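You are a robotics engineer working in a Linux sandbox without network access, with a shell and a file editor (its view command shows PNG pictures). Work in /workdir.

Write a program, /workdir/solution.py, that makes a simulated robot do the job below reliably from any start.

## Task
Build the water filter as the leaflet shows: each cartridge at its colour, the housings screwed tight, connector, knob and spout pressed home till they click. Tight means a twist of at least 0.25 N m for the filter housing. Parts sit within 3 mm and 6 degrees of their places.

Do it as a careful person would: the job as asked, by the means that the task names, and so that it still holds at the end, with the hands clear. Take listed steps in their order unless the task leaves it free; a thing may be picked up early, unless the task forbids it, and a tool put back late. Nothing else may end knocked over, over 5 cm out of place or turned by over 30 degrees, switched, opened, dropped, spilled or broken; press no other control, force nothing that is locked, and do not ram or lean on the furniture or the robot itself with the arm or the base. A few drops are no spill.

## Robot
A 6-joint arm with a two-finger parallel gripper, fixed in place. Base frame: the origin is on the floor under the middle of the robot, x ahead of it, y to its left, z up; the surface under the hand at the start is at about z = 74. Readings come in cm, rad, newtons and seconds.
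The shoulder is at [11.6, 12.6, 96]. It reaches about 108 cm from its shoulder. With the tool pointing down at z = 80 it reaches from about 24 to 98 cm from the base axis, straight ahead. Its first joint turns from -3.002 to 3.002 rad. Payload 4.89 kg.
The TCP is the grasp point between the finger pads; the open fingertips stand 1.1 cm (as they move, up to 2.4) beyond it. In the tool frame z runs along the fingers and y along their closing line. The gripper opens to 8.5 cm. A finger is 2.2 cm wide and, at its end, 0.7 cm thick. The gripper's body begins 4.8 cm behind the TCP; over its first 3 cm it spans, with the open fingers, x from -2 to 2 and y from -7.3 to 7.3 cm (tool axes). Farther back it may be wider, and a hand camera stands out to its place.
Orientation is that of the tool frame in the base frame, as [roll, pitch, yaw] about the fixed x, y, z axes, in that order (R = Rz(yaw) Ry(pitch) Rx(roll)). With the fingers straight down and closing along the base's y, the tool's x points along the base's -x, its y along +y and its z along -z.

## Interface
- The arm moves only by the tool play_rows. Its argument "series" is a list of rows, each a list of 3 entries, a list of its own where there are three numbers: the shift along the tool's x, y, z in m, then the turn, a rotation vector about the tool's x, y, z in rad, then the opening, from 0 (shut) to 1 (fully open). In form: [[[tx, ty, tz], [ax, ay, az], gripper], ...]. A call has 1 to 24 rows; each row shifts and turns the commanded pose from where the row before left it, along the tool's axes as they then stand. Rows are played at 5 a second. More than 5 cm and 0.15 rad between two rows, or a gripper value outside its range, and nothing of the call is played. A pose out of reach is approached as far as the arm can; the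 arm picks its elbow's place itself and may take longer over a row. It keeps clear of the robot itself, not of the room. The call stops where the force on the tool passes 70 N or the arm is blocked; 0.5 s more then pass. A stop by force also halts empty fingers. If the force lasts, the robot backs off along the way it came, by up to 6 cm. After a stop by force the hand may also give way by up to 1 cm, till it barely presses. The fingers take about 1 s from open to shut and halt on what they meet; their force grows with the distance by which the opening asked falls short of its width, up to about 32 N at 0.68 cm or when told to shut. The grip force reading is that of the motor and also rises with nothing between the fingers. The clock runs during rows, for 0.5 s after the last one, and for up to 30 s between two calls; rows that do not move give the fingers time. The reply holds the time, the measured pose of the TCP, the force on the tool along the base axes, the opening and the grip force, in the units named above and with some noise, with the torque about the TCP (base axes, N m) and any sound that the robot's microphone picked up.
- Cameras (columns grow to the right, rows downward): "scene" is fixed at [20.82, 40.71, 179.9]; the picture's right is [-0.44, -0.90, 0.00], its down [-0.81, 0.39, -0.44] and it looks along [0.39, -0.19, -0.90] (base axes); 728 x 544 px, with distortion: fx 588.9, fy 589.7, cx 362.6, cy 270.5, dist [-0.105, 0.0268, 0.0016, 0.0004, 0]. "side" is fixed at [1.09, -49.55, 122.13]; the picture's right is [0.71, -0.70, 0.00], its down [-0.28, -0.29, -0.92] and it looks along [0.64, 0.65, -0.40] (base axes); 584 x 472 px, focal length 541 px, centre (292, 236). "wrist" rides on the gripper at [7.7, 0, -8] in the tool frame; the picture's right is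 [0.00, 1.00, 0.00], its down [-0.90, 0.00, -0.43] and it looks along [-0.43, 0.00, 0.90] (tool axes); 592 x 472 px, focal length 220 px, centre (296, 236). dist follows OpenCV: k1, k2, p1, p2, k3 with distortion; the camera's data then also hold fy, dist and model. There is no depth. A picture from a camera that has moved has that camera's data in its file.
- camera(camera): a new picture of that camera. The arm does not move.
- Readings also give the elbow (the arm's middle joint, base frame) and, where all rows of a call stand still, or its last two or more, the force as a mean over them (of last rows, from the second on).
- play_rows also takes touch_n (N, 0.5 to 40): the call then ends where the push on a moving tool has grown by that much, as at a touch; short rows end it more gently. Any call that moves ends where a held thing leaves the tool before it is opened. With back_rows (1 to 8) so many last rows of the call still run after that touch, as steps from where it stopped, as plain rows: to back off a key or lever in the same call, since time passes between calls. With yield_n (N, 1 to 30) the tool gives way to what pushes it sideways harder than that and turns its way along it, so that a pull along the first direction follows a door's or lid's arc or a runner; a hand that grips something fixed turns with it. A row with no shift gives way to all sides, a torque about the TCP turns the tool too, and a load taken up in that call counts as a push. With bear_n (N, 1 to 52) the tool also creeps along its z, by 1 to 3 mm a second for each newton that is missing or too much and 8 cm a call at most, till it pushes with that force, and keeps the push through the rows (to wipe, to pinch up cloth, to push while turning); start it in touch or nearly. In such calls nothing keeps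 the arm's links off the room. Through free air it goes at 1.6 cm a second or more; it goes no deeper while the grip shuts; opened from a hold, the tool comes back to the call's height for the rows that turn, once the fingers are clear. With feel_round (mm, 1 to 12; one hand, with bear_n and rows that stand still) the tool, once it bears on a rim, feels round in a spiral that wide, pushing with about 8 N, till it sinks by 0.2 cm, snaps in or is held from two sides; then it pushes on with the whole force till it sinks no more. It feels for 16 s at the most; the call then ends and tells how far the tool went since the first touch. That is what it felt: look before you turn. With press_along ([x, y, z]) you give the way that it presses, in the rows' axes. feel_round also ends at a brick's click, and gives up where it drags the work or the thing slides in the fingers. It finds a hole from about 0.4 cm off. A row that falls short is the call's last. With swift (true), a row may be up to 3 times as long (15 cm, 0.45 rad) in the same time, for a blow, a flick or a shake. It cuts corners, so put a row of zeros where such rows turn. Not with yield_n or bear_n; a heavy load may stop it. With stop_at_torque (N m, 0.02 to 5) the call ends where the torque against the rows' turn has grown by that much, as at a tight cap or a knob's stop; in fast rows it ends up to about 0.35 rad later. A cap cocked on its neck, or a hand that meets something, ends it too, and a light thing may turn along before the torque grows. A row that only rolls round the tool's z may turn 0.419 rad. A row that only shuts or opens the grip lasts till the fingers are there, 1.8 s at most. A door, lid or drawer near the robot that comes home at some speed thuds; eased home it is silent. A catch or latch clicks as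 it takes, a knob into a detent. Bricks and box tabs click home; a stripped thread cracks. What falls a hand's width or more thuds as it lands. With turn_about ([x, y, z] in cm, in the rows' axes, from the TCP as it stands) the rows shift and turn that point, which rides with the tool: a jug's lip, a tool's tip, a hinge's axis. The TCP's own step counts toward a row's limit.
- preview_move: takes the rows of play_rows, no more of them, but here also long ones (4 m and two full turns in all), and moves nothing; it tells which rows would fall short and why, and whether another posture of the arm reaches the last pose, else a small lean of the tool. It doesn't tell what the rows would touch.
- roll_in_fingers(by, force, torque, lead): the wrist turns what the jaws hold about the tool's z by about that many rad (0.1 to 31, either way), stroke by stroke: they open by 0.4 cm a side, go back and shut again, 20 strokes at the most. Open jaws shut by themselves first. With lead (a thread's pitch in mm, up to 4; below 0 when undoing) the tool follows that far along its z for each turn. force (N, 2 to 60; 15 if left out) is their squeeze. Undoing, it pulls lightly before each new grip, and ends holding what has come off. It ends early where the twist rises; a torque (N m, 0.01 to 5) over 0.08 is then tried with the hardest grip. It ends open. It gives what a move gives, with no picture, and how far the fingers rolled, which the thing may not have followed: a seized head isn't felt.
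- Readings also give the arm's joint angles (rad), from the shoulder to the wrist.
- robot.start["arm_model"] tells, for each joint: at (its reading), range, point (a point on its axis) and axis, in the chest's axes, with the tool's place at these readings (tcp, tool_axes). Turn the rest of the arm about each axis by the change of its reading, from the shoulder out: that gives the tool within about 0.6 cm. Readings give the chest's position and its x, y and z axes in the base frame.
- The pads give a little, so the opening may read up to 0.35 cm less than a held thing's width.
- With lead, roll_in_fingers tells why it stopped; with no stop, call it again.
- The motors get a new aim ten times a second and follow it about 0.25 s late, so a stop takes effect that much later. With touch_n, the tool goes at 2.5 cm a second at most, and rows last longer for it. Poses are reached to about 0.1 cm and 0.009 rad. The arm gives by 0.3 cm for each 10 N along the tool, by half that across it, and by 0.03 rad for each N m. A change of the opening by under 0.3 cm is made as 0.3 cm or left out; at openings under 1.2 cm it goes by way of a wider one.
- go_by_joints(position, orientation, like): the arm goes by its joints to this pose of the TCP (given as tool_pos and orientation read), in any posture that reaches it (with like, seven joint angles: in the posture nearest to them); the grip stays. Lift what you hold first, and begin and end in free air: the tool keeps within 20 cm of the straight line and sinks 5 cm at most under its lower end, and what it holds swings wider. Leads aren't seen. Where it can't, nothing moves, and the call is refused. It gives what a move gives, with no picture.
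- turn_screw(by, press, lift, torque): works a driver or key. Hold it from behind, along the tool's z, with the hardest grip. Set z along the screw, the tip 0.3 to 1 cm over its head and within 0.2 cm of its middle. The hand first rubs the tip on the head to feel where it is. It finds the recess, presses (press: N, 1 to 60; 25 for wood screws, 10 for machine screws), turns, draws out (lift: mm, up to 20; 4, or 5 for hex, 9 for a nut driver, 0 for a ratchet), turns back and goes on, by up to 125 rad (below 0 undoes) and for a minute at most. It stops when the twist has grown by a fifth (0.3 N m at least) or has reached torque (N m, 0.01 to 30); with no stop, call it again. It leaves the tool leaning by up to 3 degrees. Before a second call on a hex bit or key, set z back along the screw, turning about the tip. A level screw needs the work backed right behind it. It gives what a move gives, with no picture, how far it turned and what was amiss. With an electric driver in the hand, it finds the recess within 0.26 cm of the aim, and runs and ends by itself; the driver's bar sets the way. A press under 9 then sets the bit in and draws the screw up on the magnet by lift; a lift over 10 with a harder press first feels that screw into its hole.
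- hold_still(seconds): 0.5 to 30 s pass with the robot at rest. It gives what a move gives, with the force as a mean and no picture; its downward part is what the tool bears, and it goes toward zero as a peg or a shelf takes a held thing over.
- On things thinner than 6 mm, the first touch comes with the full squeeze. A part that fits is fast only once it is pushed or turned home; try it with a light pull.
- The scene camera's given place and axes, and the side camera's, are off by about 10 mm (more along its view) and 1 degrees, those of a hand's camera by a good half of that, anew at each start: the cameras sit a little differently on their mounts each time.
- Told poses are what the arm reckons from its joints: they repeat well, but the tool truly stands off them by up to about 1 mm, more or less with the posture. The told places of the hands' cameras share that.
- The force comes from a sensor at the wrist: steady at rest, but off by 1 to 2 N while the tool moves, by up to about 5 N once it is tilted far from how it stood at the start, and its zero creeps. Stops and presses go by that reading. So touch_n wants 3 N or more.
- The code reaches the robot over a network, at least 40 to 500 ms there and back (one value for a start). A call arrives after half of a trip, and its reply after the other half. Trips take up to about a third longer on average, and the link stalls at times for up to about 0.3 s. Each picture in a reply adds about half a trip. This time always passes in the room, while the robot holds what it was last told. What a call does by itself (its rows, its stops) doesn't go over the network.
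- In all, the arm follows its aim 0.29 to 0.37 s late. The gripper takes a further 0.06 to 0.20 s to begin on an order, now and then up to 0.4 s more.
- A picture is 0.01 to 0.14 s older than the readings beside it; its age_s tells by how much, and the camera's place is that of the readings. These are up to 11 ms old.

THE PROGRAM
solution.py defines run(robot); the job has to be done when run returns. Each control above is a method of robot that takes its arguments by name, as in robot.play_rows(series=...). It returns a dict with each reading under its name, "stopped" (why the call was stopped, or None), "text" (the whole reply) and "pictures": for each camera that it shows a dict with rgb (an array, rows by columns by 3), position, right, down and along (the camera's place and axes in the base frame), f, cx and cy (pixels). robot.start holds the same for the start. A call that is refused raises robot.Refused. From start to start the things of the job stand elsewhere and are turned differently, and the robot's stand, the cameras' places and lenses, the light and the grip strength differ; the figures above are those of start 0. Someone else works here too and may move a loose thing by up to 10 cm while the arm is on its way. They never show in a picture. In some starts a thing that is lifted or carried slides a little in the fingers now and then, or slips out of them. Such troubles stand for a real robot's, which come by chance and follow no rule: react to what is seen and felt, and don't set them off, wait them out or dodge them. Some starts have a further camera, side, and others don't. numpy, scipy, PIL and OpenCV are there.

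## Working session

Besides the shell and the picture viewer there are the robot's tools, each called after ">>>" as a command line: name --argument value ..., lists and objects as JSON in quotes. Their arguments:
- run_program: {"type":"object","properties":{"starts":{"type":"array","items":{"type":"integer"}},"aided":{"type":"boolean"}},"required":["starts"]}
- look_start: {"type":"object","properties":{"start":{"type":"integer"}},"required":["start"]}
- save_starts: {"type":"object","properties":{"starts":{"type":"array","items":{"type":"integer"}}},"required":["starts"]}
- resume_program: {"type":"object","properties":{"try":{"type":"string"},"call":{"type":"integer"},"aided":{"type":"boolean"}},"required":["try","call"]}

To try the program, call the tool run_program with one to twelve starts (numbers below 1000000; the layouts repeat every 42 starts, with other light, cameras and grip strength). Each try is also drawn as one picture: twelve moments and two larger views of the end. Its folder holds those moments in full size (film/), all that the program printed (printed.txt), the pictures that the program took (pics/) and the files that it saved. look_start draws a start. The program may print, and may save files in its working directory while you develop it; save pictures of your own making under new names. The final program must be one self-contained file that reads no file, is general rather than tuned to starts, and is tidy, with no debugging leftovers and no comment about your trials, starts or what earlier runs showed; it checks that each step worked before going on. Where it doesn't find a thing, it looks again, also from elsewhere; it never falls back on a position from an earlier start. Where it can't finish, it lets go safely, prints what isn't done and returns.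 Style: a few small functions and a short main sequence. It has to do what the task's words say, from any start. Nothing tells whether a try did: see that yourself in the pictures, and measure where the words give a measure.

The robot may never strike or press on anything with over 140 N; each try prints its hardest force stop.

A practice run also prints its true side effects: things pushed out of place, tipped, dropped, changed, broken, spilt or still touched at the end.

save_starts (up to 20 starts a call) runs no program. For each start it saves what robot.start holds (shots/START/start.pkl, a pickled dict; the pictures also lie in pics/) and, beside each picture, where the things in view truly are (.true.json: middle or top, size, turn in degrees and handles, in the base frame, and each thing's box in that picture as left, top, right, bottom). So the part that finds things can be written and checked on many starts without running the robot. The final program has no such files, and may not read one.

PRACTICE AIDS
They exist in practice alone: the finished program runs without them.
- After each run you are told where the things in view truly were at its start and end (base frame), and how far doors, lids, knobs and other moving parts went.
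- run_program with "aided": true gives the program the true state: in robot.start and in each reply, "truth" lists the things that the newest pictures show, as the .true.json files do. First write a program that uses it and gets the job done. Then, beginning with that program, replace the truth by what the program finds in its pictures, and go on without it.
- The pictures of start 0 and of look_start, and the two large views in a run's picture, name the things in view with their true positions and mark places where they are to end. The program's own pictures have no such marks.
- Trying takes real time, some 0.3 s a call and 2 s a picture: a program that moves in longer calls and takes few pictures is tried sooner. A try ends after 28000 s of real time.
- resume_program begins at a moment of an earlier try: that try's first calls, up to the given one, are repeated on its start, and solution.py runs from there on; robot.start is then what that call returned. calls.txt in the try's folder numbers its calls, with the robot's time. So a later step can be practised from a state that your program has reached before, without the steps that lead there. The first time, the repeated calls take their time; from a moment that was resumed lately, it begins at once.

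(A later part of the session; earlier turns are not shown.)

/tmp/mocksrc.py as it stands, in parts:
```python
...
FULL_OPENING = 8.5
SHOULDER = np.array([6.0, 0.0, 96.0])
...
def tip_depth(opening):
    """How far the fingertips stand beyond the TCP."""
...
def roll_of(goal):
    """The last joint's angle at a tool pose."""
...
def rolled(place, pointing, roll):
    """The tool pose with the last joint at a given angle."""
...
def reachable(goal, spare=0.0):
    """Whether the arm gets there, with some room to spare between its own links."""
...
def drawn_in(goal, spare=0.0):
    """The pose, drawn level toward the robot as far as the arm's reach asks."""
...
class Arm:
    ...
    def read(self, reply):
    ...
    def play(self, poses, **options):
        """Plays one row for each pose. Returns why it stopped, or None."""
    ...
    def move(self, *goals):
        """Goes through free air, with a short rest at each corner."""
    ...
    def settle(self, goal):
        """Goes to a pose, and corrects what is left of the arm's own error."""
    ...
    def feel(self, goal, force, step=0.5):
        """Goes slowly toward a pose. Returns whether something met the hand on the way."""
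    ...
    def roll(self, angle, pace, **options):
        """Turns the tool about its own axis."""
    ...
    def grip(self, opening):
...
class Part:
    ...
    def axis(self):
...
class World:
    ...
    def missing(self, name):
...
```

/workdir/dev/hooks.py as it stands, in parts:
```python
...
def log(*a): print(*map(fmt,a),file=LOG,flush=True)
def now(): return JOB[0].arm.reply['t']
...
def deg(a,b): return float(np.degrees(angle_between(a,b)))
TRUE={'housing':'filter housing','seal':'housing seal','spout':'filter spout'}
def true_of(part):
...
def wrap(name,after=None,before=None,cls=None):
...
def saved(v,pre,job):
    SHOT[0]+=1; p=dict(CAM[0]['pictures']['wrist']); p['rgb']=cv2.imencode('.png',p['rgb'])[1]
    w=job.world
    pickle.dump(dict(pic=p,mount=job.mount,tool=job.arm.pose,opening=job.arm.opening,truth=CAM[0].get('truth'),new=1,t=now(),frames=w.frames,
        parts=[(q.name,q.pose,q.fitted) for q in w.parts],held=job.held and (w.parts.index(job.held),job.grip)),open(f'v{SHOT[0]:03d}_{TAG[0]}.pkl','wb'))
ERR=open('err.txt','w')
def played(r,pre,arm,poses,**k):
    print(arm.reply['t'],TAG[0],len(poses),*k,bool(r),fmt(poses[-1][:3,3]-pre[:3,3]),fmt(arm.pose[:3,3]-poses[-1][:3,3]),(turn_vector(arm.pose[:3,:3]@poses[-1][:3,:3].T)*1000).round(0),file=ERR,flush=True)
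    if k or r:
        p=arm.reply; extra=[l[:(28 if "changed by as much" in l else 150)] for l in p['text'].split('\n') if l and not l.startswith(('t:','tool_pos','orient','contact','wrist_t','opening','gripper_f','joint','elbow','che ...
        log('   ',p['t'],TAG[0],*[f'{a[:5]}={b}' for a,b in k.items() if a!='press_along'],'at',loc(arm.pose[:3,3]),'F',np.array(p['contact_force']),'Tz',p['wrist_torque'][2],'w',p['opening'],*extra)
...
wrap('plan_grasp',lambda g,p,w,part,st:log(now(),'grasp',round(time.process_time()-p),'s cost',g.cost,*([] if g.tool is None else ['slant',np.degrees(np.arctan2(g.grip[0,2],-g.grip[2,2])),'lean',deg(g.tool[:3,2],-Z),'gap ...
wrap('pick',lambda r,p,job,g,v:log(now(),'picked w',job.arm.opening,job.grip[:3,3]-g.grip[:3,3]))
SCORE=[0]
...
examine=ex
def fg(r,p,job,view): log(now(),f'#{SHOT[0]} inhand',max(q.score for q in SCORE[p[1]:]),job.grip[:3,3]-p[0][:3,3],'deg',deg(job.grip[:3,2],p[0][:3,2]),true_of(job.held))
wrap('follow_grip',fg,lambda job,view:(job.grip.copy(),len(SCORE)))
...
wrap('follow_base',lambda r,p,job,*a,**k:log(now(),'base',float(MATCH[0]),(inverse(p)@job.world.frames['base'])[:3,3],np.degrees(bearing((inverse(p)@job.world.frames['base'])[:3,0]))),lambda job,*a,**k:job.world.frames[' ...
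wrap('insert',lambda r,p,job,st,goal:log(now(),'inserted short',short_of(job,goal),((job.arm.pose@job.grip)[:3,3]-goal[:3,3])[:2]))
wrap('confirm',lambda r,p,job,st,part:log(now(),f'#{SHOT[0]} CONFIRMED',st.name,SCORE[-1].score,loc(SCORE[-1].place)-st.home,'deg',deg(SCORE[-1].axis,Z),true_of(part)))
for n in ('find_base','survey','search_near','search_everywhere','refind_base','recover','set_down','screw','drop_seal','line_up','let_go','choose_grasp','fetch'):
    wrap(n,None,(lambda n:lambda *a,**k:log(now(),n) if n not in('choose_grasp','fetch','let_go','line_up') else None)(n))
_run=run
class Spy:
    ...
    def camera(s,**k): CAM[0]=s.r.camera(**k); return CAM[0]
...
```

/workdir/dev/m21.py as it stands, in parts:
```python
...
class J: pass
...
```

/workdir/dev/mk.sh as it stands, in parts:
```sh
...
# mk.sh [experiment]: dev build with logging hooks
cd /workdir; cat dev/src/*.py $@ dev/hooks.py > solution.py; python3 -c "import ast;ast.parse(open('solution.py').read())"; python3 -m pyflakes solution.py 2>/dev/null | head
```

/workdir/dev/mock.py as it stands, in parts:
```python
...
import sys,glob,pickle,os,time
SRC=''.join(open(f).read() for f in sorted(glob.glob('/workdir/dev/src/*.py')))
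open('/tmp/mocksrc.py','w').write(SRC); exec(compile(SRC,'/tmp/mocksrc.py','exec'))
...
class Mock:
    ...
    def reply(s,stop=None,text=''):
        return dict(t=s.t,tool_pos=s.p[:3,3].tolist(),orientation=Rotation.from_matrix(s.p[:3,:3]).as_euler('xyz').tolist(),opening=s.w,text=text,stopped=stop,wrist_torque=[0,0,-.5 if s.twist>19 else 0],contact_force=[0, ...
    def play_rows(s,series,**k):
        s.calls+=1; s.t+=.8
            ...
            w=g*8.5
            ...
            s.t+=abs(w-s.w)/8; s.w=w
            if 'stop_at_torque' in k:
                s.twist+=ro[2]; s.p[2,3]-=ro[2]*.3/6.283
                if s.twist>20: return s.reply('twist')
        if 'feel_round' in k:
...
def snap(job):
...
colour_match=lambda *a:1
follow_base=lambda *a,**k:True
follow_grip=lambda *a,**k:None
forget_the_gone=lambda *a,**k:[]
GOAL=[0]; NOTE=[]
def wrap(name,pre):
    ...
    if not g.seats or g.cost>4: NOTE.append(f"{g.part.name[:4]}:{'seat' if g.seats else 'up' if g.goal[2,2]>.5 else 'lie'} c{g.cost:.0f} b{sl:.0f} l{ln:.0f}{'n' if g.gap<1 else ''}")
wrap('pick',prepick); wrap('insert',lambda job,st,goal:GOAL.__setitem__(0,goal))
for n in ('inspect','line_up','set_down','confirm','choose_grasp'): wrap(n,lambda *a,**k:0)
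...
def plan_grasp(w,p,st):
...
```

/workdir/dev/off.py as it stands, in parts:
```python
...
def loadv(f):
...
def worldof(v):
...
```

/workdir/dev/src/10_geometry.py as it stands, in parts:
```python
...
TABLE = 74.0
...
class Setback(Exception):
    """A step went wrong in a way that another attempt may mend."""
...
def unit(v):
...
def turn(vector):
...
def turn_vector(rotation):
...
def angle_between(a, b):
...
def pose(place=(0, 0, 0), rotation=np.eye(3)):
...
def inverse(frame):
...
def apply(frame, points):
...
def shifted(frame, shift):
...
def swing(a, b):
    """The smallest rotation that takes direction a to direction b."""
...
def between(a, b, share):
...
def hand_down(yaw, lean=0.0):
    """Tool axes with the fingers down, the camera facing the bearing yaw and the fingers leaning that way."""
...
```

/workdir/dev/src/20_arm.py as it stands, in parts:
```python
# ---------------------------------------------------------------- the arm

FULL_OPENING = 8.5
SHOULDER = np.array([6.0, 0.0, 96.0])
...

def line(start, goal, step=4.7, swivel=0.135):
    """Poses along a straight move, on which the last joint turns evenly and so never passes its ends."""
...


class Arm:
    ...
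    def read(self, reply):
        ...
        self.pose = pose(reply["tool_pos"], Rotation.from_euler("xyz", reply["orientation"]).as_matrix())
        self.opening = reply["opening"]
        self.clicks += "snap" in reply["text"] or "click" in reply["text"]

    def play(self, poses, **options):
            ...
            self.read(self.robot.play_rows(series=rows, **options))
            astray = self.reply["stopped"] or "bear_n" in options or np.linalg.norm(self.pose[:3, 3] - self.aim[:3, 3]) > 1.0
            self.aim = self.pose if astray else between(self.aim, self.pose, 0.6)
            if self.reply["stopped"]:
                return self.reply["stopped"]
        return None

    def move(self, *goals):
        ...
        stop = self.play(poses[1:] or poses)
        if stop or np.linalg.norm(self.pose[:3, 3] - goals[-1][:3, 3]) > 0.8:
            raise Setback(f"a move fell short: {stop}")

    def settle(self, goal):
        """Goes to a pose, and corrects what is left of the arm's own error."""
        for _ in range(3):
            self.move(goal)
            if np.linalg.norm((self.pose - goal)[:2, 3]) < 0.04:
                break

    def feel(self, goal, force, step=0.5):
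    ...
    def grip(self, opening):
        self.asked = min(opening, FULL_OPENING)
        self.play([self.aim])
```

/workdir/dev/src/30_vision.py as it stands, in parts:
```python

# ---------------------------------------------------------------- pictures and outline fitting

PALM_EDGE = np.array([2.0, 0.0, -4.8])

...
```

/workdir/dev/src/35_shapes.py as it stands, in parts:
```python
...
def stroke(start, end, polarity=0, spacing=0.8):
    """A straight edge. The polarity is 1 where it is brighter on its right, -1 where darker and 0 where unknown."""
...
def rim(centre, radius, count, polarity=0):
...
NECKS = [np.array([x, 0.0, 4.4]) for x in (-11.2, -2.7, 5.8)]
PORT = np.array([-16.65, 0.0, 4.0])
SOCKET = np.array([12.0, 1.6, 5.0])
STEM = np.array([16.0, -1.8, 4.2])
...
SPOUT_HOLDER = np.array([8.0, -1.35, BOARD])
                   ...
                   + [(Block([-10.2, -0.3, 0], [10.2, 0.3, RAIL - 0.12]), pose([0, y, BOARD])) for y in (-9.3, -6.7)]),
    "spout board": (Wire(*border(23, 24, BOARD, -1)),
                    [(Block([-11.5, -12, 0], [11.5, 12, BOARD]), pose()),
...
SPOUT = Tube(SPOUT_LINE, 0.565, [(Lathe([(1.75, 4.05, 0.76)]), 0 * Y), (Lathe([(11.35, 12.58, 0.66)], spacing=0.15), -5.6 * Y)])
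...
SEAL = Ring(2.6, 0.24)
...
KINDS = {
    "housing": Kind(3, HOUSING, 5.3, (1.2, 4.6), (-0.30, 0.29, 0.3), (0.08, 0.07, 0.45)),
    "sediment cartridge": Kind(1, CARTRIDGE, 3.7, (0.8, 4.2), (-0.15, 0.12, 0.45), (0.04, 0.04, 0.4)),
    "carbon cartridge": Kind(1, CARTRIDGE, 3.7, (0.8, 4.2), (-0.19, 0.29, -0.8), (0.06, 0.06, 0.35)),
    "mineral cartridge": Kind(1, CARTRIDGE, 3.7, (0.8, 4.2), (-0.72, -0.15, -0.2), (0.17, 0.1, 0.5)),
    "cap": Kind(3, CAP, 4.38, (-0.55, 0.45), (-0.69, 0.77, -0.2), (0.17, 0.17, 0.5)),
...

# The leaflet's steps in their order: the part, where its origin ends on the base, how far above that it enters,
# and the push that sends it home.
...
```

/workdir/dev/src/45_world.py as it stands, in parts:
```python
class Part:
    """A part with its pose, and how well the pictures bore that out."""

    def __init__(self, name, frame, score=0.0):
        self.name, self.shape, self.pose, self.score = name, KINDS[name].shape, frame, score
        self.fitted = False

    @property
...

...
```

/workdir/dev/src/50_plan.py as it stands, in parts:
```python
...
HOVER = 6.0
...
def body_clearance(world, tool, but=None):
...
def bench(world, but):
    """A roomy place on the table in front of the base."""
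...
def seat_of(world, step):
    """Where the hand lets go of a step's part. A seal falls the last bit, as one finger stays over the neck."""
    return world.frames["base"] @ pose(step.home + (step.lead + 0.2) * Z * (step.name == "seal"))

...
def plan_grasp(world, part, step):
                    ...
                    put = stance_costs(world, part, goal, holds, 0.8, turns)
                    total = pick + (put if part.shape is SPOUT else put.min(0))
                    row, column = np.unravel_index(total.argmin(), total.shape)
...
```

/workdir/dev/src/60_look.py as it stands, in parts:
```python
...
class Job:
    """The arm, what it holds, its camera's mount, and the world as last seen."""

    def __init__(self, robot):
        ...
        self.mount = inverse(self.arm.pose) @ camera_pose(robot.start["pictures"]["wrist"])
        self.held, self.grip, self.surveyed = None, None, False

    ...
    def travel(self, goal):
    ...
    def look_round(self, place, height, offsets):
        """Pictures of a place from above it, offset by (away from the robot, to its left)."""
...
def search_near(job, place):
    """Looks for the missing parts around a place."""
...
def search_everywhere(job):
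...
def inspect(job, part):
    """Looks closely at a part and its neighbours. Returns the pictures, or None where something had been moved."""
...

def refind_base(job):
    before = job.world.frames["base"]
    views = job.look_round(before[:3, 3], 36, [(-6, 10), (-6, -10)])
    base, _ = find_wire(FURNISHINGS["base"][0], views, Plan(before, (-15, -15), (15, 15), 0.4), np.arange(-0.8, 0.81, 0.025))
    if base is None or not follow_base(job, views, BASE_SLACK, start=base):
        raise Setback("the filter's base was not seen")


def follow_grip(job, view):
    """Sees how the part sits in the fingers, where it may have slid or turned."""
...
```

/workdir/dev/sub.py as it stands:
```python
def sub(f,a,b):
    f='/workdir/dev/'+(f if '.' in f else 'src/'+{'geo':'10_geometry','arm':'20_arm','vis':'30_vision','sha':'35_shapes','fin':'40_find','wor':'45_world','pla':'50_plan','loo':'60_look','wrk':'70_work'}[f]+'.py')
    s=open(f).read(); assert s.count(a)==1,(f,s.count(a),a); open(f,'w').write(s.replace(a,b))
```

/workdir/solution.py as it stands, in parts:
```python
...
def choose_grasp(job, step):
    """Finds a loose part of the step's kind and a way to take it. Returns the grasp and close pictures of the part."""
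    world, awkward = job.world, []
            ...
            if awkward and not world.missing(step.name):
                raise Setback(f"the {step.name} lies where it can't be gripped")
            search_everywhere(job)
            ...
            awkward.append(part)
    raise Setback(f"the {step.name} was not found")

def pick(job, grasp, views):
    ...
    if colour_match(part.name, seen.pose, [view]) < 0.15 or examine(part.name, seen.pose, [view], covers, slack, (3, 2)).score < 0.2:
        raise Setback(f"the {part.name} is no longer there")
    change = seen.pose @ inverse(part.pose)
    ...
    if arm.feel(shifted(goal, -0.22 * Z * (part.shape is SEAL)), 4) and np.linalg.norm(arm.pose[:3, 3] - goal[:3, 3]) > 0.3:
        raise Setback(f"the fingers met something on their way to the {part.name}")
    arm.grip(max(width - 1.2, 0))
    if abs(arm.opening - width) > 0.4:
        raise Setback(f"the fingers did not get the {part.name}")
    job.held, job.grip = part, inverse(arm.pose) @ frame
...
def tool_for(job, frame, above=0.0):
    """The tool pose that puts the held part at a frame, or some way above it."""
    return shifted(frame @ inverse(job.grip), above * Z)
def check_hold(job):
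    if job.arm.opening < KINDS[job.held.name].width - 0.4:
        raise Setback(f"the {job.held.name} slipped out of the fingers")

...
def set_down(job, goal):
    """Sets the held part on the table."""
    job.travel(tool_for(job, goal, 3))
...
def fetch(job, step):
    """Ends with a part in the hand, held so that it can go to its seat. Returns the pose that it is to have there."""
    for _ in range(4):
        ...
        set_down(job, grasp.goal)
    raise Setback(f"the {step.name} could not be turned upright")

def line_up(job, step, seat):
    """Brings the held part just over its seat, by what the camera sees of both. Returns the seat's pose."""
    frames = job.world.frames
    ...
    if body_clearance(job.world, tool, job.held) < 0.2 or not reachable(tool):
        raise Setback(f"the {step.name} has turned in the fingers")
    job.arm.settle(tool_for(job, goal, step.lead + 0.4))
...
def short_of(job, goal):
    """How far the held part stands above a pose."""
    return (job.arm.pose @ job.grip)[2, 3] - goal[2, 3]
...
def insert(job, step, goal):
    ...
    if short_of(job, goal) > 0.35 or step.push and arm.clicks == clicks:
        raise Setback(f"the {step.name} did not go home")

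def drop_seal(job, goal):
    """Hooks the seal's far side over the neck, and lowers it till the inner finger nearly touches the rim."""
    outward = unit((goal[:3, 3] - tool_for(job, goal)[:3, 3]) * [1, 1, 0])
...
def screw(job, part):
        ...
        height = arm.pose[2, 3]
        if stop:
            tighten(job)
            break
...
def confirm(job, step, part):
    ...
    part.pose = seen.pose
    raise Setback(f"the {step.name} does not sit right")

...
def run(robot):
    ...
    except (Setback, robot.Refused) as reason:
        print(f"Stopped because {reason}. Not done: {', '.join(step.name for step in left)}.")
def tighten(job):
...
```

View /workdir/pics/a.png

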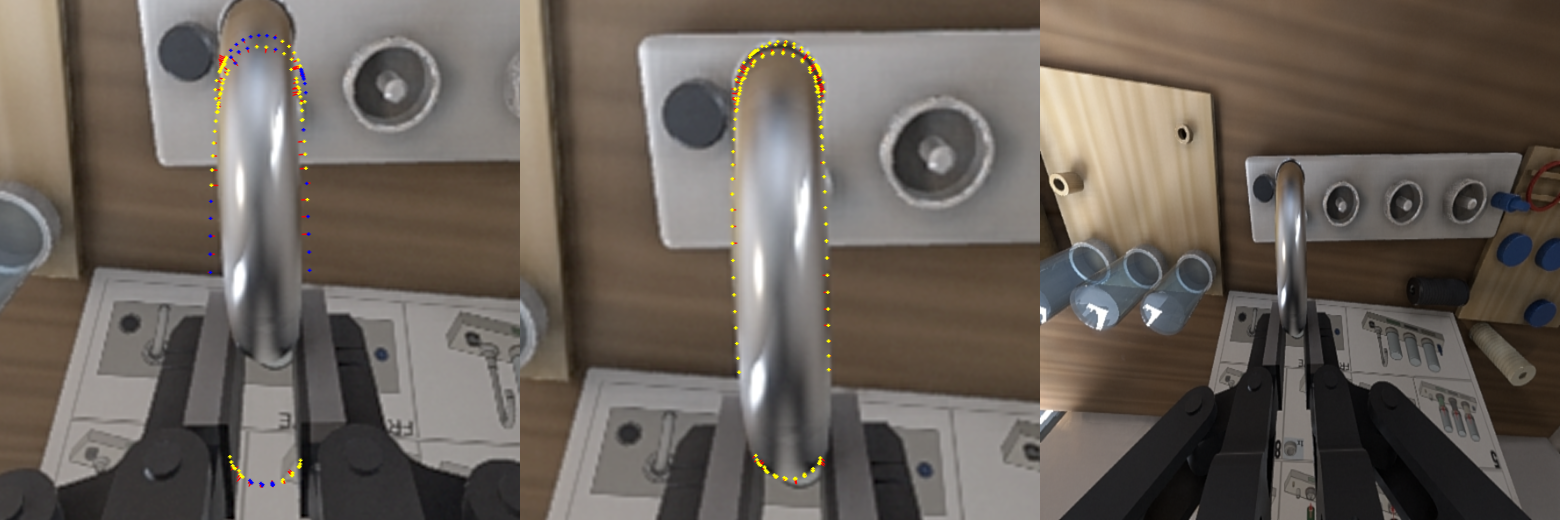

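```bash
cd /workdir/dev; cp -r src old/src_ctx4; python3 - <<'E'
from sub import sub
sub('arm','step=4.7, swivel=0.135','step=4.3, swivel=0.13')
sub('arm','''            astray = self.reply["stopped"] or "bear_n" in options or np.linalg.norm(self.pose[:3, 3] - self.aim[:3, 3]) > 1.0
            self.aim = self.pose if astray else between(self.aim, self.pose, 0.6)
            if self.reply["stopped"]:
                return self.reply["stopped"]
''','''            astray = "bear_n" not in options and (np.linalg.norm(self.pose[:3, 3] - self.aim[:3, 3]) > 0.8
                                                  or np.abs(self.pose - self.aim)[:3, :3].max() > 0.03)
            stop = self.reply["stopped"] or ("the arm fell short" if astray else None)
            self.aim = self.pose if stop or "bear_n" in options else between(self.aim, self.pose, 0.6)
            if stop:
                return stop
''')
sub('arm','''        if stop or np.linalg.norm(self.pose[:3, 3] - goals[-1][:3, 3]) > 0.8:
            raise Setback(f"a move fell short: {stop}")''','''        if stop:
            raise Setback(f"a move was cut short ({stop})")''')
sub('arm','''        for _ in range(3):
            self.move(goal)
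            if np.linalg.norm((self.pose - goal)[:2, 3]) < 0.04:
                break
''','''        self.move(goal)
        if np.linalg.norm((self.pose - goal)[:2, 3]) > 0.06:
            self.move(goal)
''')
sub('arm','''        self.opening = reply["opening"]
''','''        self.opening, self.twist = reply["opening"], reply["wrist_torque"][2]
''')
sub('arm','''        self.play([self.aim])




''','''        self.play([self.aim])
''')
sub('arm','# ---------------------------------------------------------------- the arm','\n\n# ---------------------------------------------------------------- the arm')
sub('vis','# ---------------------------------------------------------------- pictures and','\n\n# ---------------------------------------------------------------- pictures and')
s=open('src/35_shapes.py').read(); a=s.index("# The leaflet's steps")
s=s[:a]+'''# The leaflet's steps in their order: the part, where its origin ends on the base, how far above that the hand brings
# it, how far before that it enters, and the push that sends it home.
Step = namedtuple("Step", "name home early lead push")
STEPS = ([Step("seal", neck - 1.4 * Z, 1.8, 0.3, 0) for neck in NECKS]
         + [Step(f"{filling} cartridge", neck + 2.65 * Z, 0, 2.4, 0) for filling, neck in zip(("sediment", "carbon", "mineral"), NECKS)]
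         + [Step("cap", neck + 6.6 * Z, 0, 0.9, 0) for neck in NECKS]
         + [Step("housing", neck + 3.7 * Z, 0.9, 7.5, 0) for neck in NECKS]
         + [Step("knob", STEM - 0.3 * Z, 0, 1.2, 25), Step("connector", PORT + 0.83 * Z, 0, 1.2, 25),
            Step("collar", SOCKET - 1.6 * Z, 0, 2.2, 0), Step("spout", SOCKET - 2.25 * Z, 0, 2.25, 22)])
THREAD_PITCH = 0.3
THREAD_TURN = 6 * np.pi
TIGHT = 0.45
'''
open('src/35_shapes.py','w').write(s)
sub('pla','''    """Where the hand lets go of a step's part. A seal falls the last bit, as one finger stays over the neck."""
    return world.frames["base"] @ pose(step.home + (step.lead + 0.2) * Z * (step.name == "seal"))''','''    """Where the hand lets go of a step's part. A seal falls the last bit, and a housing is screwed down from there."""
    return world.frames["base"] @ pose(step.home + step.early * Z)''')
sub('pla','''                    total = pick + (put if part.shape is SPOUT else put.min(0))''','''                    total = pick + (put + [[0], [2]] if part.shape is SPOUT else put.min(0))''')
sub('wor','''        self.fitted = False
''','''        self.fitted = None
''')
sub('wor','"""A part with its pose, and how well the pictures bore that out."""','"""A part with its pose, how well the pictures bore that out, and the step in which it was fitted."""')
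s=open('src/60_look.py').read(); a=s.index("def follow_grip")
s=s[:a]+'''def grip_slack(job, scale):
    """How far the held part may have moved in the fingers, as a covariance. The pads leave it mainly their own plane."""
    tool, free = job.arm.pose, 1.0 if job.held.shape is SEAL else 0.15
    pinch = apply(tool, (tip_depth(job.arm.opening) - 1) * Z)
    axes = np.kron(np.eye(2), tool[:3, :3])
    axes[:3, 3:] = np.cross(tool[:3, :3].T, job.held.place - pinch).T
    return axes @ np.diag(np.square([0.12 * scale, 0.12 * free, 0.1 * scale, 0.04 * free, 0.04, 0.04 * free])) @ axes.T


def follow_grip(job, view):
    """Sees how the part sits in the fingers, where it may have slid or turned."""
    part, tool = job.held, view.tool
    best = kept = examine(part.name, part.pose, [view], slack=grip_slack(job, 1), reaches=(7, 5, 4, 3, 2, 1.5))
    for across, sag in product((0, -0.5, 0.5), np.arange(-0.4, 2.5, 0.4)):
        guess = shifted(part.pose, tool[:3, :3] @ [across, 0, sag])
        option = examine(part.name, guess, [view], slack=grip_slack(job, 3), reaches=(7, 5, 3, 2, 1.5))
        option.score -= 0.5 * angle_between(option.axis, part.axis)
        best = option if option.score > max(best.score, kept.score + 0.08) else best
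    if best.score > 0.25:
        part.pose, job.grip = best.pose, inverse(tool) @ best.pose


def sits_right(job, step, part, views):
    """Whether the pictures show a part at the place where a step leaves it."""
    upright = swing(part.axis * np.sign(part.axis[2]), Z) @ part.pose[:3, :3]
    home = pose(apply(job.world.frames["base"], step.home), upright)
    seen = examine(part.name, home, views, job.world.covers(home[:3, 3], part), (0.15, 0.15, 0.3, 0.06, 0.06, 0.06))
    right = seen.score > 0.3 and np.linalg.norm(seen.place - home[:3, 3]) < 0.3 and abs(seen.axis[2]) > np.cos(0.09)
    part.pose = home if right or seen.score < 0.3 else seen.pose
    return right


def confirm(job, step, part, views):
    """Checks that a part sits right, with a closer look in doubt."""
    if sits_right(job, step, part, views):
        return True
    return sits_right(job, step, part, job.look_round(part.place, 20 + step.home[2], [(-7, 8), (-7, -8)]))


def audit(job):
    """Checks that the topmost part on each neck still sits right, unless it is a housing. If not, its step is open again."""
    views = refind_base(job)
    for neck in NECKS:
        stack = [part for part in job.world.parts if part.fitted and part.fitted.home[0] == neck[0]]
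        for part in sorted(stack, key=lambda part: -list(KINDS).index(part.name) if part.name == "housing" else -part.place[2]):
            if part.name == "housing" or confirm(job, part.fitted, part, views):
                break
            part.fitted = None
'''
open('src/60_look.py','w').write(s)
sub('loo','''        for part in sorted(stack, key=lambda part: -list(KINDS).index(part.name) if part.name == "housing" else -part.place[2]):''','''        for part in sorted(stack, key=lambda part: -part.place[2] - part.shape.top):''')
sub('loo','''        raise Setback("the filter's base was not seen")
''','''        raise Setback("the filter's base was not seen")
    return views
''')
sub('loo','''def refind_base(job):
''','''def refind_base(job):
    """Looks for the base around where it was. Returns the pictures."""
''')
sub('loo','''self.held, self.grip, self.surveyed = None, None, False''','''self.held, self.grip, self.seat, self.surveyed = None, None, None, False''')
sub('loo','''"""The arm, what it holds, its camera's mount, and the world as last seen."""''','''"""The arm, its camera's mount, the world as last seen, and what is held: how, and for which pose on the base."""''')
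E
cat > src/70_work.py <<'E'


# ---------------------------------------------------------------- handling

def choose_grasp(job, step):
    """Finds a loose part of the step's kind and a way to take it. Returns the grasp and close pictures of the part."""
    world, awkward = job.world, []
    for _ in range(8):
        loose = [part for part in world.parts if part.name == step.name and not part.fitted and part not in awkward]
        if not loose:
            if awkward and not world.missing(step.name):
                raise Setback(f"the {step.name} lies where it can't be gripped")
            search_everywhere(job)
            continue
        home = apply(world.frames["base"], step.home)
        part = min(loose, key=lambda part: (np.linalg.norm(part.place - home) > 5, abs(part.axis[2]) < 0.7, np.linalg.norm(part.place - SHOULDER)))
        views = inspect(job, part)
        if views:
            grasp = plan_grasp(world, part, step)
            if grasp.tool is not None:
                return grasp, views
            awkward.append(part)
    raise Setback(f"the {step.name} was not found")


def holding(job):
    return job.held is not None and job.arm.opening > KINDS[job.held.name].width - 0.4


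def check_hold(job):
    if not holding(job):
        raise Setback(f"the {job.held.name} slipped out of the fingers")


def draw_out(job, way):
    """Lifts the held part, but lets go of it where it is stuck."""
    stuck, name = job.arm.feel(shifted(job.arm.aim, way), 10), job.held.name
    check_hold(job)
    if stuck:
        let_go(job)
        raise Setback(f"the {name} is stuck")


def pick(job, grasp, views):
    arm, part, width = job.arm, grasp.part, KINDS[grasp.part.name].width
    arm.asked = min(width + grasp.gap, FULL_OPENING)
    job.travel(drawn_in(shifted(grasp.tool, HOVER * Z)))
    view, covers = job.snap(), job.world.covers(part.place, part)
    slack = (0.1, 0.1, 0.04, 0.01, 0.01, 0.01)
    seen = examine(part.name, part.pose, views + [view], covers, slack, (4, 3, 2, 1.5))
    if colour_match(part.name, seen.pose, [view]) < 0.15 or examine(part.name, seen.pose, [view], covers, slack, (3, 2)).score < 0.2:
        raise Setback(f"the {part.name} is no longer there")
    change = seen.pose @ inverse(part.pose)
    goal, frame = change @ grasp.tool, change @ grasp.tool @ grasp.grip
    arm.settle(shifted(goal, min(HOVER - 1, part.shape.radius * 2 + 1) * Z))
    if arm.feel(shifted(goal, -0.22 * Z * (part.shape is SEAL)), 4) and np.linalg.norm(arm.pose[:3, 3] - goal[:3, 3]) > 0.3:
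        raise Setback(f"the fingers met something on their way to the {part.name}")
    arm.grip(max(width - 1.2, 0))
    if abs(arm.opening - width) > 0.4:
        raise Setback(f"the fingers did not get the {part.name}")
    job.held, job.grip = part, inverse(arm.pose) @ frame
    job.grip[1, 3] = grasp.grip[1, 3]
    draw_out(job, 2.5 * (seen.axis if part.shape is SPOUT else Z))


def tool_for(job, frame, above=0.0):
    """The tool pose that puts the held part at a frame, or some way above it."""
    return shifted(frame @ inverse(job.grip), above * Z)


def let_go(job, rise=HOVER):
    arm, part = job.arm, job.held
    part.pose = arm.pose @ job.grip
    arm.grip(KINDS[part.name].width + 0.9)
    job.held = None
    arm.move(shifted(arm.aim, 0.5 * Z), drawn_in(shifted(arm.aim, rise * Z)))


def set_down(job, goal):
    """Sets the held part on the table."""
    job.travel(tool_for(job, goal, 4))
    check_hold(job)
    follow_grip(job, job.snap())
    job.arm.move(tool_for(job, goal, 0.8))
    job.arm.feel(tool_for(job, goal, -0.6), 3, 0.2)
    check_hold(job)
    let_go(job)


def fetch(job, step):
    """Ends with a part in the hand, held so that it can go to its seat."""
    for _ in range(4):
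        grasp, views = choose_grasp(job, step)
        pick(job, grasp, views)
        if grasp.seats:
            job.seat = inverse(job.world.frames["base"]) @ grasp.goal
            return
        set_down(job, grasp.goal)
    raise Setback(f"the {step.name} could not be turned upright")


# ---------------------------------------------------------------- fitting the parts

def line_up(job, step):
    """Brings the held part just over its seat, by what the camera sees of both. Returns the seat's pose."""
    frames = job.world.frames
    for above, go in ((step.lead + 5, job.travel), (step.lead + 1.2, job.arm.move)):
        go(tool_for(job, frames["base"] @ job.seat, above))
        check_hold(job)
        view = job.snap()
        follow_grip(job, view)
        if not follow_base(job, [view]):
            refind_base(job)
            job.travel(tool_for(job, frames["base"] @ job.seat, step.lead + 5))
        tool = tool_for(job, frames["base"] @ job.seat)
        if body_clearance(job.world, tool, job.held) < 0.2 or not reachable(tool):
            raise Setback(f"the {step.name} has turned in the fingers")
    job.arm.settle(tool_for(job, frames["base"] @ job.seat, step.lead + 0.4))
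    return frames["base"] @ job.seat


def short_of(job, goal):
    """How far the held part stands above a pose."""
    return (job.arm.pose @ job.grip)[2, 3] - goal[2, 3]


def insert(job, step, goal, spiral):
    """Lowers the held part into its seat, and presses it till it clicks where it is that kind. Returns whether it is home."""
    arm, clicks = job.arm, job.arm.clicks
    met = arm.feel(tool_for(job, goal, step.lead - 0.8), 4, 0.2)
    check_hold(job)
    if step.push and not met:
        arm.feel(tool_for(job, goal), 4, 0.3)
    if step.push or met and short_of(job, goal) > step.lead - 0.55:
        arm.play([arm.aim] * 4, bear_n=step.push or 6, feel_round=spiral, press_along=(-arm.aim[2, :3]).tolist())
    if step.push:
        return arm.clicks > clicks
    if short_of(job, goal) > 0.25 or not met:
        arm.feel(shifted(arm.aim, -(short_of(job, goal) + 0.3) * Z), 4, 0.4)
    check_hold(job)
    return short_of(job, goal) < 0.35


def drop_seal(job, goal):
    """Hooks the seal's far side over the neck, and lowers it till the inner finger nearly touches the rim."""
    outward = unit((goal[:3, 3] - tool_for(job, goal)[:3, 3]) * [1, 1, 0])
    dipped = pose(goal[:3, 3] - 0.4 * Z, turn(0.12 * np.cross(Z, outward)) @ goal[:3, :3])
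    job.arm.settle(tool_for(job, shifted(dipped, 0.08 * outward), 0.7))
    job.arm.feel(tool_for(job, shifted(dipped, 0.08 * outward), 0.15), 3, 0.2)
    job.arm.feel(tool_for(job, dipped, -0.2), 3, 0.1)


def seat(job, step):
    """Puts the held part in its seat, lining it up anew where it does not go in."""
    if step.name == "seal":
        return drop_seal(job, line_up(job, step))
    for spiral in (3, 4, 5):
        goal = line_up(job, step)
        if insert(job, step, goal, spiral):
            return
        draw_out(job, max(step.lead + 1 - short_of(job, goal), 1) * Z)
    raise Setback(f"the {step.name} did not go home")


def grip_housing(job, place, roll):
    """Turns the open hand to one end of its range, and takes a housing by its top. Returns the twist that reads idle."""
    arm = job.arm
    arm.grip(KINDS["housing"].width + 1.0)
    arm.move(rolled(place + 4.0 * Z, -Z, roll_of(arm.aim)))
    arm.roll(roll - roll_of(arm.aim), 0.41)
    idle = arm.twist
    arm.grip(0)
    if abs(arm.opening - KINDS["housing"].width) > 0.4:
        raise Setback("the fingers did not get the housing")
    return idle


def tighten(job, idle):
    """Turns slowly till the housing resists, then in small steps. Returns whether it is tight, or the wrist at its end."""
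    arm, met = job.arm, False
    for _ in range(40):
        if arm.twist - idle > TIGHT or roll_of(arm.pose) > 2.8:
            break
        met = met or arm.twist - idle > 0.15
        if met:
            arm.roll(0.02, 0.03, bear_n=12)
        else:
            met = bool(arm.roll(min(0.7, 2.85 - roll_of(arm.pose)), 0.03, bear_n=12, stop_at_torque=0.15))
    return arm.twist - idle > TIGHT


def screw(job, place):
    """Screws down a housing that stands on its neck, stroke by stroke. Where it binds early, it is undone again."""
    arm, turned, tight = job.arm, 0.0, False
    while not tight and turned < 2 * THREAD_TURN:
        idle = grip_housing(job, place - min(turned, THREAD_TURN) * THREAD_PITCH / (2 * np.pi) * Z, -2.8)
        quick = min(5.6, THREAD_TURN - 1.5 - turned)
        if quick < 1 or arm.roll(quick, 0.35, bear_n=6, stop_at_torque=0.2) or quick < 5:
            tight = tighten(job, idle)
        turned += roll_of(arm.pose) + 2.8
    if tight and turned > 0.7 * THREAD_TURN:
        return arm.grip(KINDS["housing"].width + 1.0)
    for _ in range(int(turned / 5.6) + 1 if tight else 0):
        grip_housing(job, place, 2.8)
        arm.roll(-5.6, 0.35)
    raise Setback("the housing did not take its thread")


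def fit_part(job, step):
    """Does one step. A click or the twist proves the parts that go fast; the others are checked with the camera."""
    if not job.held:
        fetch(job, step)
    part, base = job.held, job.world.frames["base"]
    seat(job, step)
    if step.name == "housing":
        let_go(job, 0.5)
        screw(job, seat_of(job.world, step)[:3, 3])
        job.arm.move(shifted(job.arm.aim, HOVER * Z))
    else:
        let_go(job)
    view = job.snap()
    if step.push or step.name == "housing":
        part.pose, part.fitted = job.world.frames["base"] @ pose(step.home, job.seat[:3, :3]), step
        follow_base(job, [view], (0.3, 0.3, 0.05, 0.001, 0.001, 0.03), (8, 6, 4, 3, 2, 1.5))
    elif confirm(job, step, part, [view]):
        part.fitted = step
    else:
        raise Setback(f"the {step.name} does not sit right")


def put_aside(job):
    """Stands the held part on the bench, or the spout in its holder."""
    part, frame = job.held, job.arm.pose @ job.grip
    place = apply(job.world.frames["spout board"], SPOUT_HOLDER) if part.shape is SPOUT else bench(job.world, part) - part.shape.bottom * Z
    set_down(job, pose(place, swing(frame[:3, 2], Z) @ frame[:3, :3]))


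def recover(job):
    """Frees the hand after a setback. A part that is still held is put aside, and one that was lost is looked for."""
    arm, part, place = job.arm, job.held, job.arm.pose[:3, 3] * [1, 1, 0] + TABLE * Z
    arm.grip(arm.asked)
    if not holding(job):
        job.held = None
        job.world.parts = [other for other in job.world.parts if other is not part]
        arm.grip(arm.opening + 1.0)
    arm.move(drawn_in(shifted(arm.aim, 3 * Z)))
    if job.held and part.shape is not SPOUT:
        put_aside(job)
    elif part and not job.held:
        search_near(job, place)
        audit(job)


def open_steps(job):
    return [step for step in STEPS if not any(part.fitted is step for part in job.world.parts)]


def build(job):
    """Takes the steps in their order, with several attempts at each."""
    failures, upset, checked = 0, False, False
    while open_steps(job):
        try:
            if upset:
                recover(job)
            if open_steps(job)[0].name == "housing" and not checked:
                audit(job)
                checked = True
            fit_part(job, open_steps(job)[0])
            failures, upset = 0, False
        except (Setback, job.robot.Refused):
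            failures, upset = failures + 1, True
            if failures > 6:
                raise


def withdraw(job):
    """Puts down what the hand still holds, and takes the hand away from the work."""
    if holding(job):
        put_aside(job)
    if job.surveyed:
        job.travel(pose(apply(job.world.frames["base"], [0, -12, 30]), hand_down(0)))


def run(robot):
    job = Job(robot)
    for stage in ((take_stock, build), (withdraw,)):
        try:
            for work in stage:
                work(job)
        except (Setback, robot.Refused) as reason:
            print(f"Stopped because {reason}.")
    left = open_steps(job)
    print(f"Not done: {', '.join(step.name for step in left)}." if left else "The filter is built.")
E
sed -i 's/    part, base = job.held, job.world.frames\["base"\]/    part = job.held/' src/70_work.py
python3 - <<'E'
import sys; sys.path.insert(0,'/workdir/dev')
from sub import sub
sub('hooks.py','(q.name,q.pose,q.fitted)','(q.name,q.pose,bool(q.fitted))')
sub('hooks.py','''    if k or r:
        p=arm.reply;''','''    job=JOB[0]; CAM[0]=dict(CAM[0],truth=arm.reply.get('truth'))
    if job and job.held and arm.reply.get('truth'):
        part=job.held; c=apply(arm.pose@job.grip,[0,-2.8,8] if part.name=='spout' else [0,0,0]); L=[t for t in arm.reply['truth'] if TRUE.get(part.name,part.name) in t['name']]
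        if L:
            t=min(L,key=lambda t:np.linalg.norm(np.array(t['centre'])-c)); q=apply(inverse(arm.pose),np.array(t['centre']))
            if HELD[0] is part and np.linalg.norm(q-HELD[1])>0.3: log(arm.reply['t'],'SLID',TAG[0],part.name,q-HELD[1],'tilt',t['tilt'],'/',deg((arm.pose@job.grip)[:3,2],Z),'w',arm.opening,'down',-arm.pose[2,:3])
            HELD[:]=part,q
    elif job and not job.held: HELD[0]=None
    if k and (r or 'touch_n' not in k or TAG[0] in('insert',)) or r:
        p=arm.reply;''')
sub('hooks.py',"ERR=open(","HELD=[None,0]\nERR=open(")
sub('hooks.py',"log(now(),'picked w',job.arm.opening,","log(now(),'picked w',job.arm.opening,'f',job.arm.reply['gripper_force'],")
sub('hooks.py',"lambda r,p,job,st,goal:log(now(),'inserted short',","lambda r,p,job,st,goal,sp:log(now(),'inserted' if r else 'NOT INSERTED','short',")
sub('hooks.py',"wrap('confirm',lambda r,p,job,st,part:log(now(),f'#{SHOT[0]} CONFIRMED',","wrap('sits_right',lambda r,p,job,st,part,v:log(now(),f'#{SHOT[0]}','SITS' if r else 'SITS NOT',")
sub('hooks.py',"for n in ('find_base','survey',","wrap('fit_part',lambda r,p,job,st:log(now(),'DONE',st.name,true_of([q for q in job.world.parts if q.fitted is st][0]),'\\n'))\nfor n in ('audit','draw_out','put_aside','find_base','survey',")
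sub('hooks.py',"('choose_grasp','fetch','let_go','line_up')","('choose_grasp','fetch','let_go','line_up','draw_out')")
sub('hooks.py',"max(q.score for q in SCORE[p[1]:]),","SCORE[p[1]].score,max(q.score for q in SCORE[p[1]+1:]),")
sub('mock.py',"wrist_torque=[0,0,-.5 if s.twist>19 else 0]","wrist_torque=[0,0,max(0,(s.twist-19)*7) if s.w<5.5 else 0]")
sub('mock.py',"""            if 'stop_at_torque' in k:
                s.twist+=ro[2]; s.p[2,3]-=ro[2]*.3/6.283
                if s.twist>20: return s.reply('twist')""","""            if 'bear_n' in k and 'feel_round' not in k:
                s.twist+=ro[2]; s.p[2,3]-=ro[2]*.3/6.283
                if s.twist>19.02 and 'stop_at_torque' in k: return s.reply('twist')""")
sub('mock.py',"lambda job,st,goal:GOAL","lambda job,st,goal,sp:GOAL")
sub('mock.py',"forget_the_gone=lambda *a,**k:[]","forget_the_gone=lambda *a,**k:[]\nfind_wire=lambda *a,**k:(pose(),1)")
E
cd /workdir/dev; (timeout 250 python3 mock.py 1 2 & timeout 250 python3 mock.py 3 5; wait); cat > m25.py <<'E'
from m21 import *
for r in ('015_start0','015_start1','015_start3'):
  for f in sorted(glob.glob(f'/workdir/runs/{r}/v*line_up.pkl')):
    v=loadv(f); w=worldof(v); j=J(); j.held=w.held; j.grip=w.grip; j.arm=J(); j.arm.opening=v.opening; j.arm.pose=v.tool; j.held.pose=v.tool@j.grip; g0=j.grip.copy()
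    import time; t=time.time(); follow_grip(j,v); s=examine(j.held.name,j.held.pose,[v],slack=[.01]*6,reaches=(1.5,)).score
    print(f[14:],j.held.name,round(s,2),j.grip[:3,3]-g0[:3,3],np.degrees(turn_vector(j.grip[:3,:3]@g0[:3,:3].T)).round(1),round(time.time()-t,1))
E
timeout 200 python3 m25.py
```

```text
015_start0/v018_line_up.pkl knob 0.73 [ 0.027 -0.002  0.027] [ 0.  -1.1 -0. ] 0.0
015_start0/v019_line_up.pkl knob 0.85 [-0.001 -0.005  0.018] [-0.  -0.2 -0. ] 0.0
015_start0/v028_line_up.pkl connector 0.63 [ 0.056 -0.04  -0.014] [ 0.3  4.8 -0.4] 0.2
015_start0/v029_line_up.pkl connector 0.57 [-0.04  -0.001 -0.039] [ 0.   0.4 -0. ] 0.2
015_start0/v034_line_up.pkl collar 0.58 [ 0.039 -0.006 -0.023] [-0.  -0.4 -0. ] 0.4
015_start0/v035_line_up.pkl collar 0.66 [ 0.024 -0.008  0.004] [-0.   0.9  0. ] 0.0
015_start0/v040_line_up.pkl spout 0.65 [-2.504 -0.006 -0.074] [  0.5 -15.5  -1.2] 0.6
015_start0/v041_line_up.pkl spout 0.77 [ 0.176 -0.001 -0.208] [-0.  -0.4 -0.1] 0.0
015_start1/v018_line_up.pkl seal 0.77 [ 0.025 -0.094 -0.015] [-0.8 -0.7  0. ] 0.0
015_start1/v019_line_up.pkl seal 0.83 [-0.031 -0.019 -0.007] [1.4 0.9 0. ] 0.0
015_start1/v024_line_up.pkl seal 0.72 [-0.069  0.169 -0.014] [ 0.9 -0.1 -0. ] 0.0
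015_start1/v025_line_up.pkl seal 0.74 [-0.041  0.028 -0.004] [-0.3  0.8  0. ] 0.0
015_start1/v030_line_up.pkl seal 0.8 [0.066 0.181 0.05 ] [ 0.1 -0.3  0. ] 0.0
015_start1/v031_line_up.pkl seal 0.71 [-0.034  0.043 -0.   ] [-0.6  0.7  0. ] 0.0
015_start1/v036_line_up.pkl sediment cartridge 0.77 [ 0.058  0.001 -0.05 ] [ 0.   0.2 -0. ] 0.0
015_start1/v037_line_up.pkl sediment cartridge 0.75 [ 0.025  0.004 -0.029] [-0.1 -0.   0. ] 0.0
015_start1/v050_line_up.pkl carbon cartridge 0.77 [ 0.006  0.004 -0.016] [ 0.1  0.1 -0. ] 0.0
015_start1/v051_line_up.pkl carbon cartridge 0.77 [-0.001  0.002 -0.001] [0.1 0.  0. ] 0.0
015_start3/v018_line_up.pkl seal 0.73 [0.002 0.169 0.037] [-0.2 -0.2 -0. ] 0.0
015_start3/v019_line_up.pkl seal 0.79 [-0.02   0.047 -0.01 ] [-0.5  0.6 -0. ] 0.0
015_start3/v024_line_up.pkl sediment cartridge 0.67 [ 0.024  0.    -0.038] [-0.1  0.2  0. ] 0.0
015_start3/v025_line_up.pkl sediment cartridge 0.73 [ 0.04   0.005 -0.035] [-0.1 -0.4  0. ] 0.0
015_start3/v030_line_up.pkl cap 0.89 [-0.011  0.004  0.027] [-0.   3.4  0. ] 0.0
015_start3/v031_line_up.pkl cap 0.84 [ 0.002  0.    -0.001] [ 0.   0.4 -0. ] 0.0
015_start3/v036_line_up.pkl housing 0.65 [ 0.019  0.005 -0.097] [-0.  -0.5 -0. ] 0.0
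015_start3/v037_line_up.pkl housing 0.62 [ 0.004  0.006 -0.034] [-0.  -0.3 -0. ] 0.2Traceback (most recent call last):
  File "<stdin>", line 28, in <module>
  File "/workdir/dev/sub.py", line 3, in sub
    s=open(f).read(); assert s.count(a)==1,(f,s.count(a),a); open(f,'w').write(s.replace(a,b))
                             ^^^^^^^^^^^^^
AssertionError: ('/workdir/dev/src/20_arm.py', 0, '        self.play([self.aim])\n\n\n\n\n')
Traceback (most recent call last):
Traceback (most recent call last):
  File "/workdir/dev/mock.py", line 65, in <module>
    for n in ('inspect','line_up','set_down','confirm','choose_grasp'): wrap(n,lambda *a,**k:0)
                                                                        ~~~~^^^^^^^^^^^^^^^^^^^
  File "/workdir/dev/mock.py", line 65, in <module>
    for n in ('inspect','line_up','set_down','confirm','choose_grasp'): wrap(n,lambda *a,**k:0)
                                                                        ~~~~^^^^^^^^^^^^^^^^^^^
  File "/workdir/dev/mock.py", line 51, in wrap
    f=globals()[name]
      ~~~~~~~~~^^^^^^
  File "/workdir/dev/mock.py", line 51, in wrap
    f=globals()[name]
      ~~~~~~~~~^^^^^^
KeyError: 'confirm'
KeyError: 'confirm'
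```

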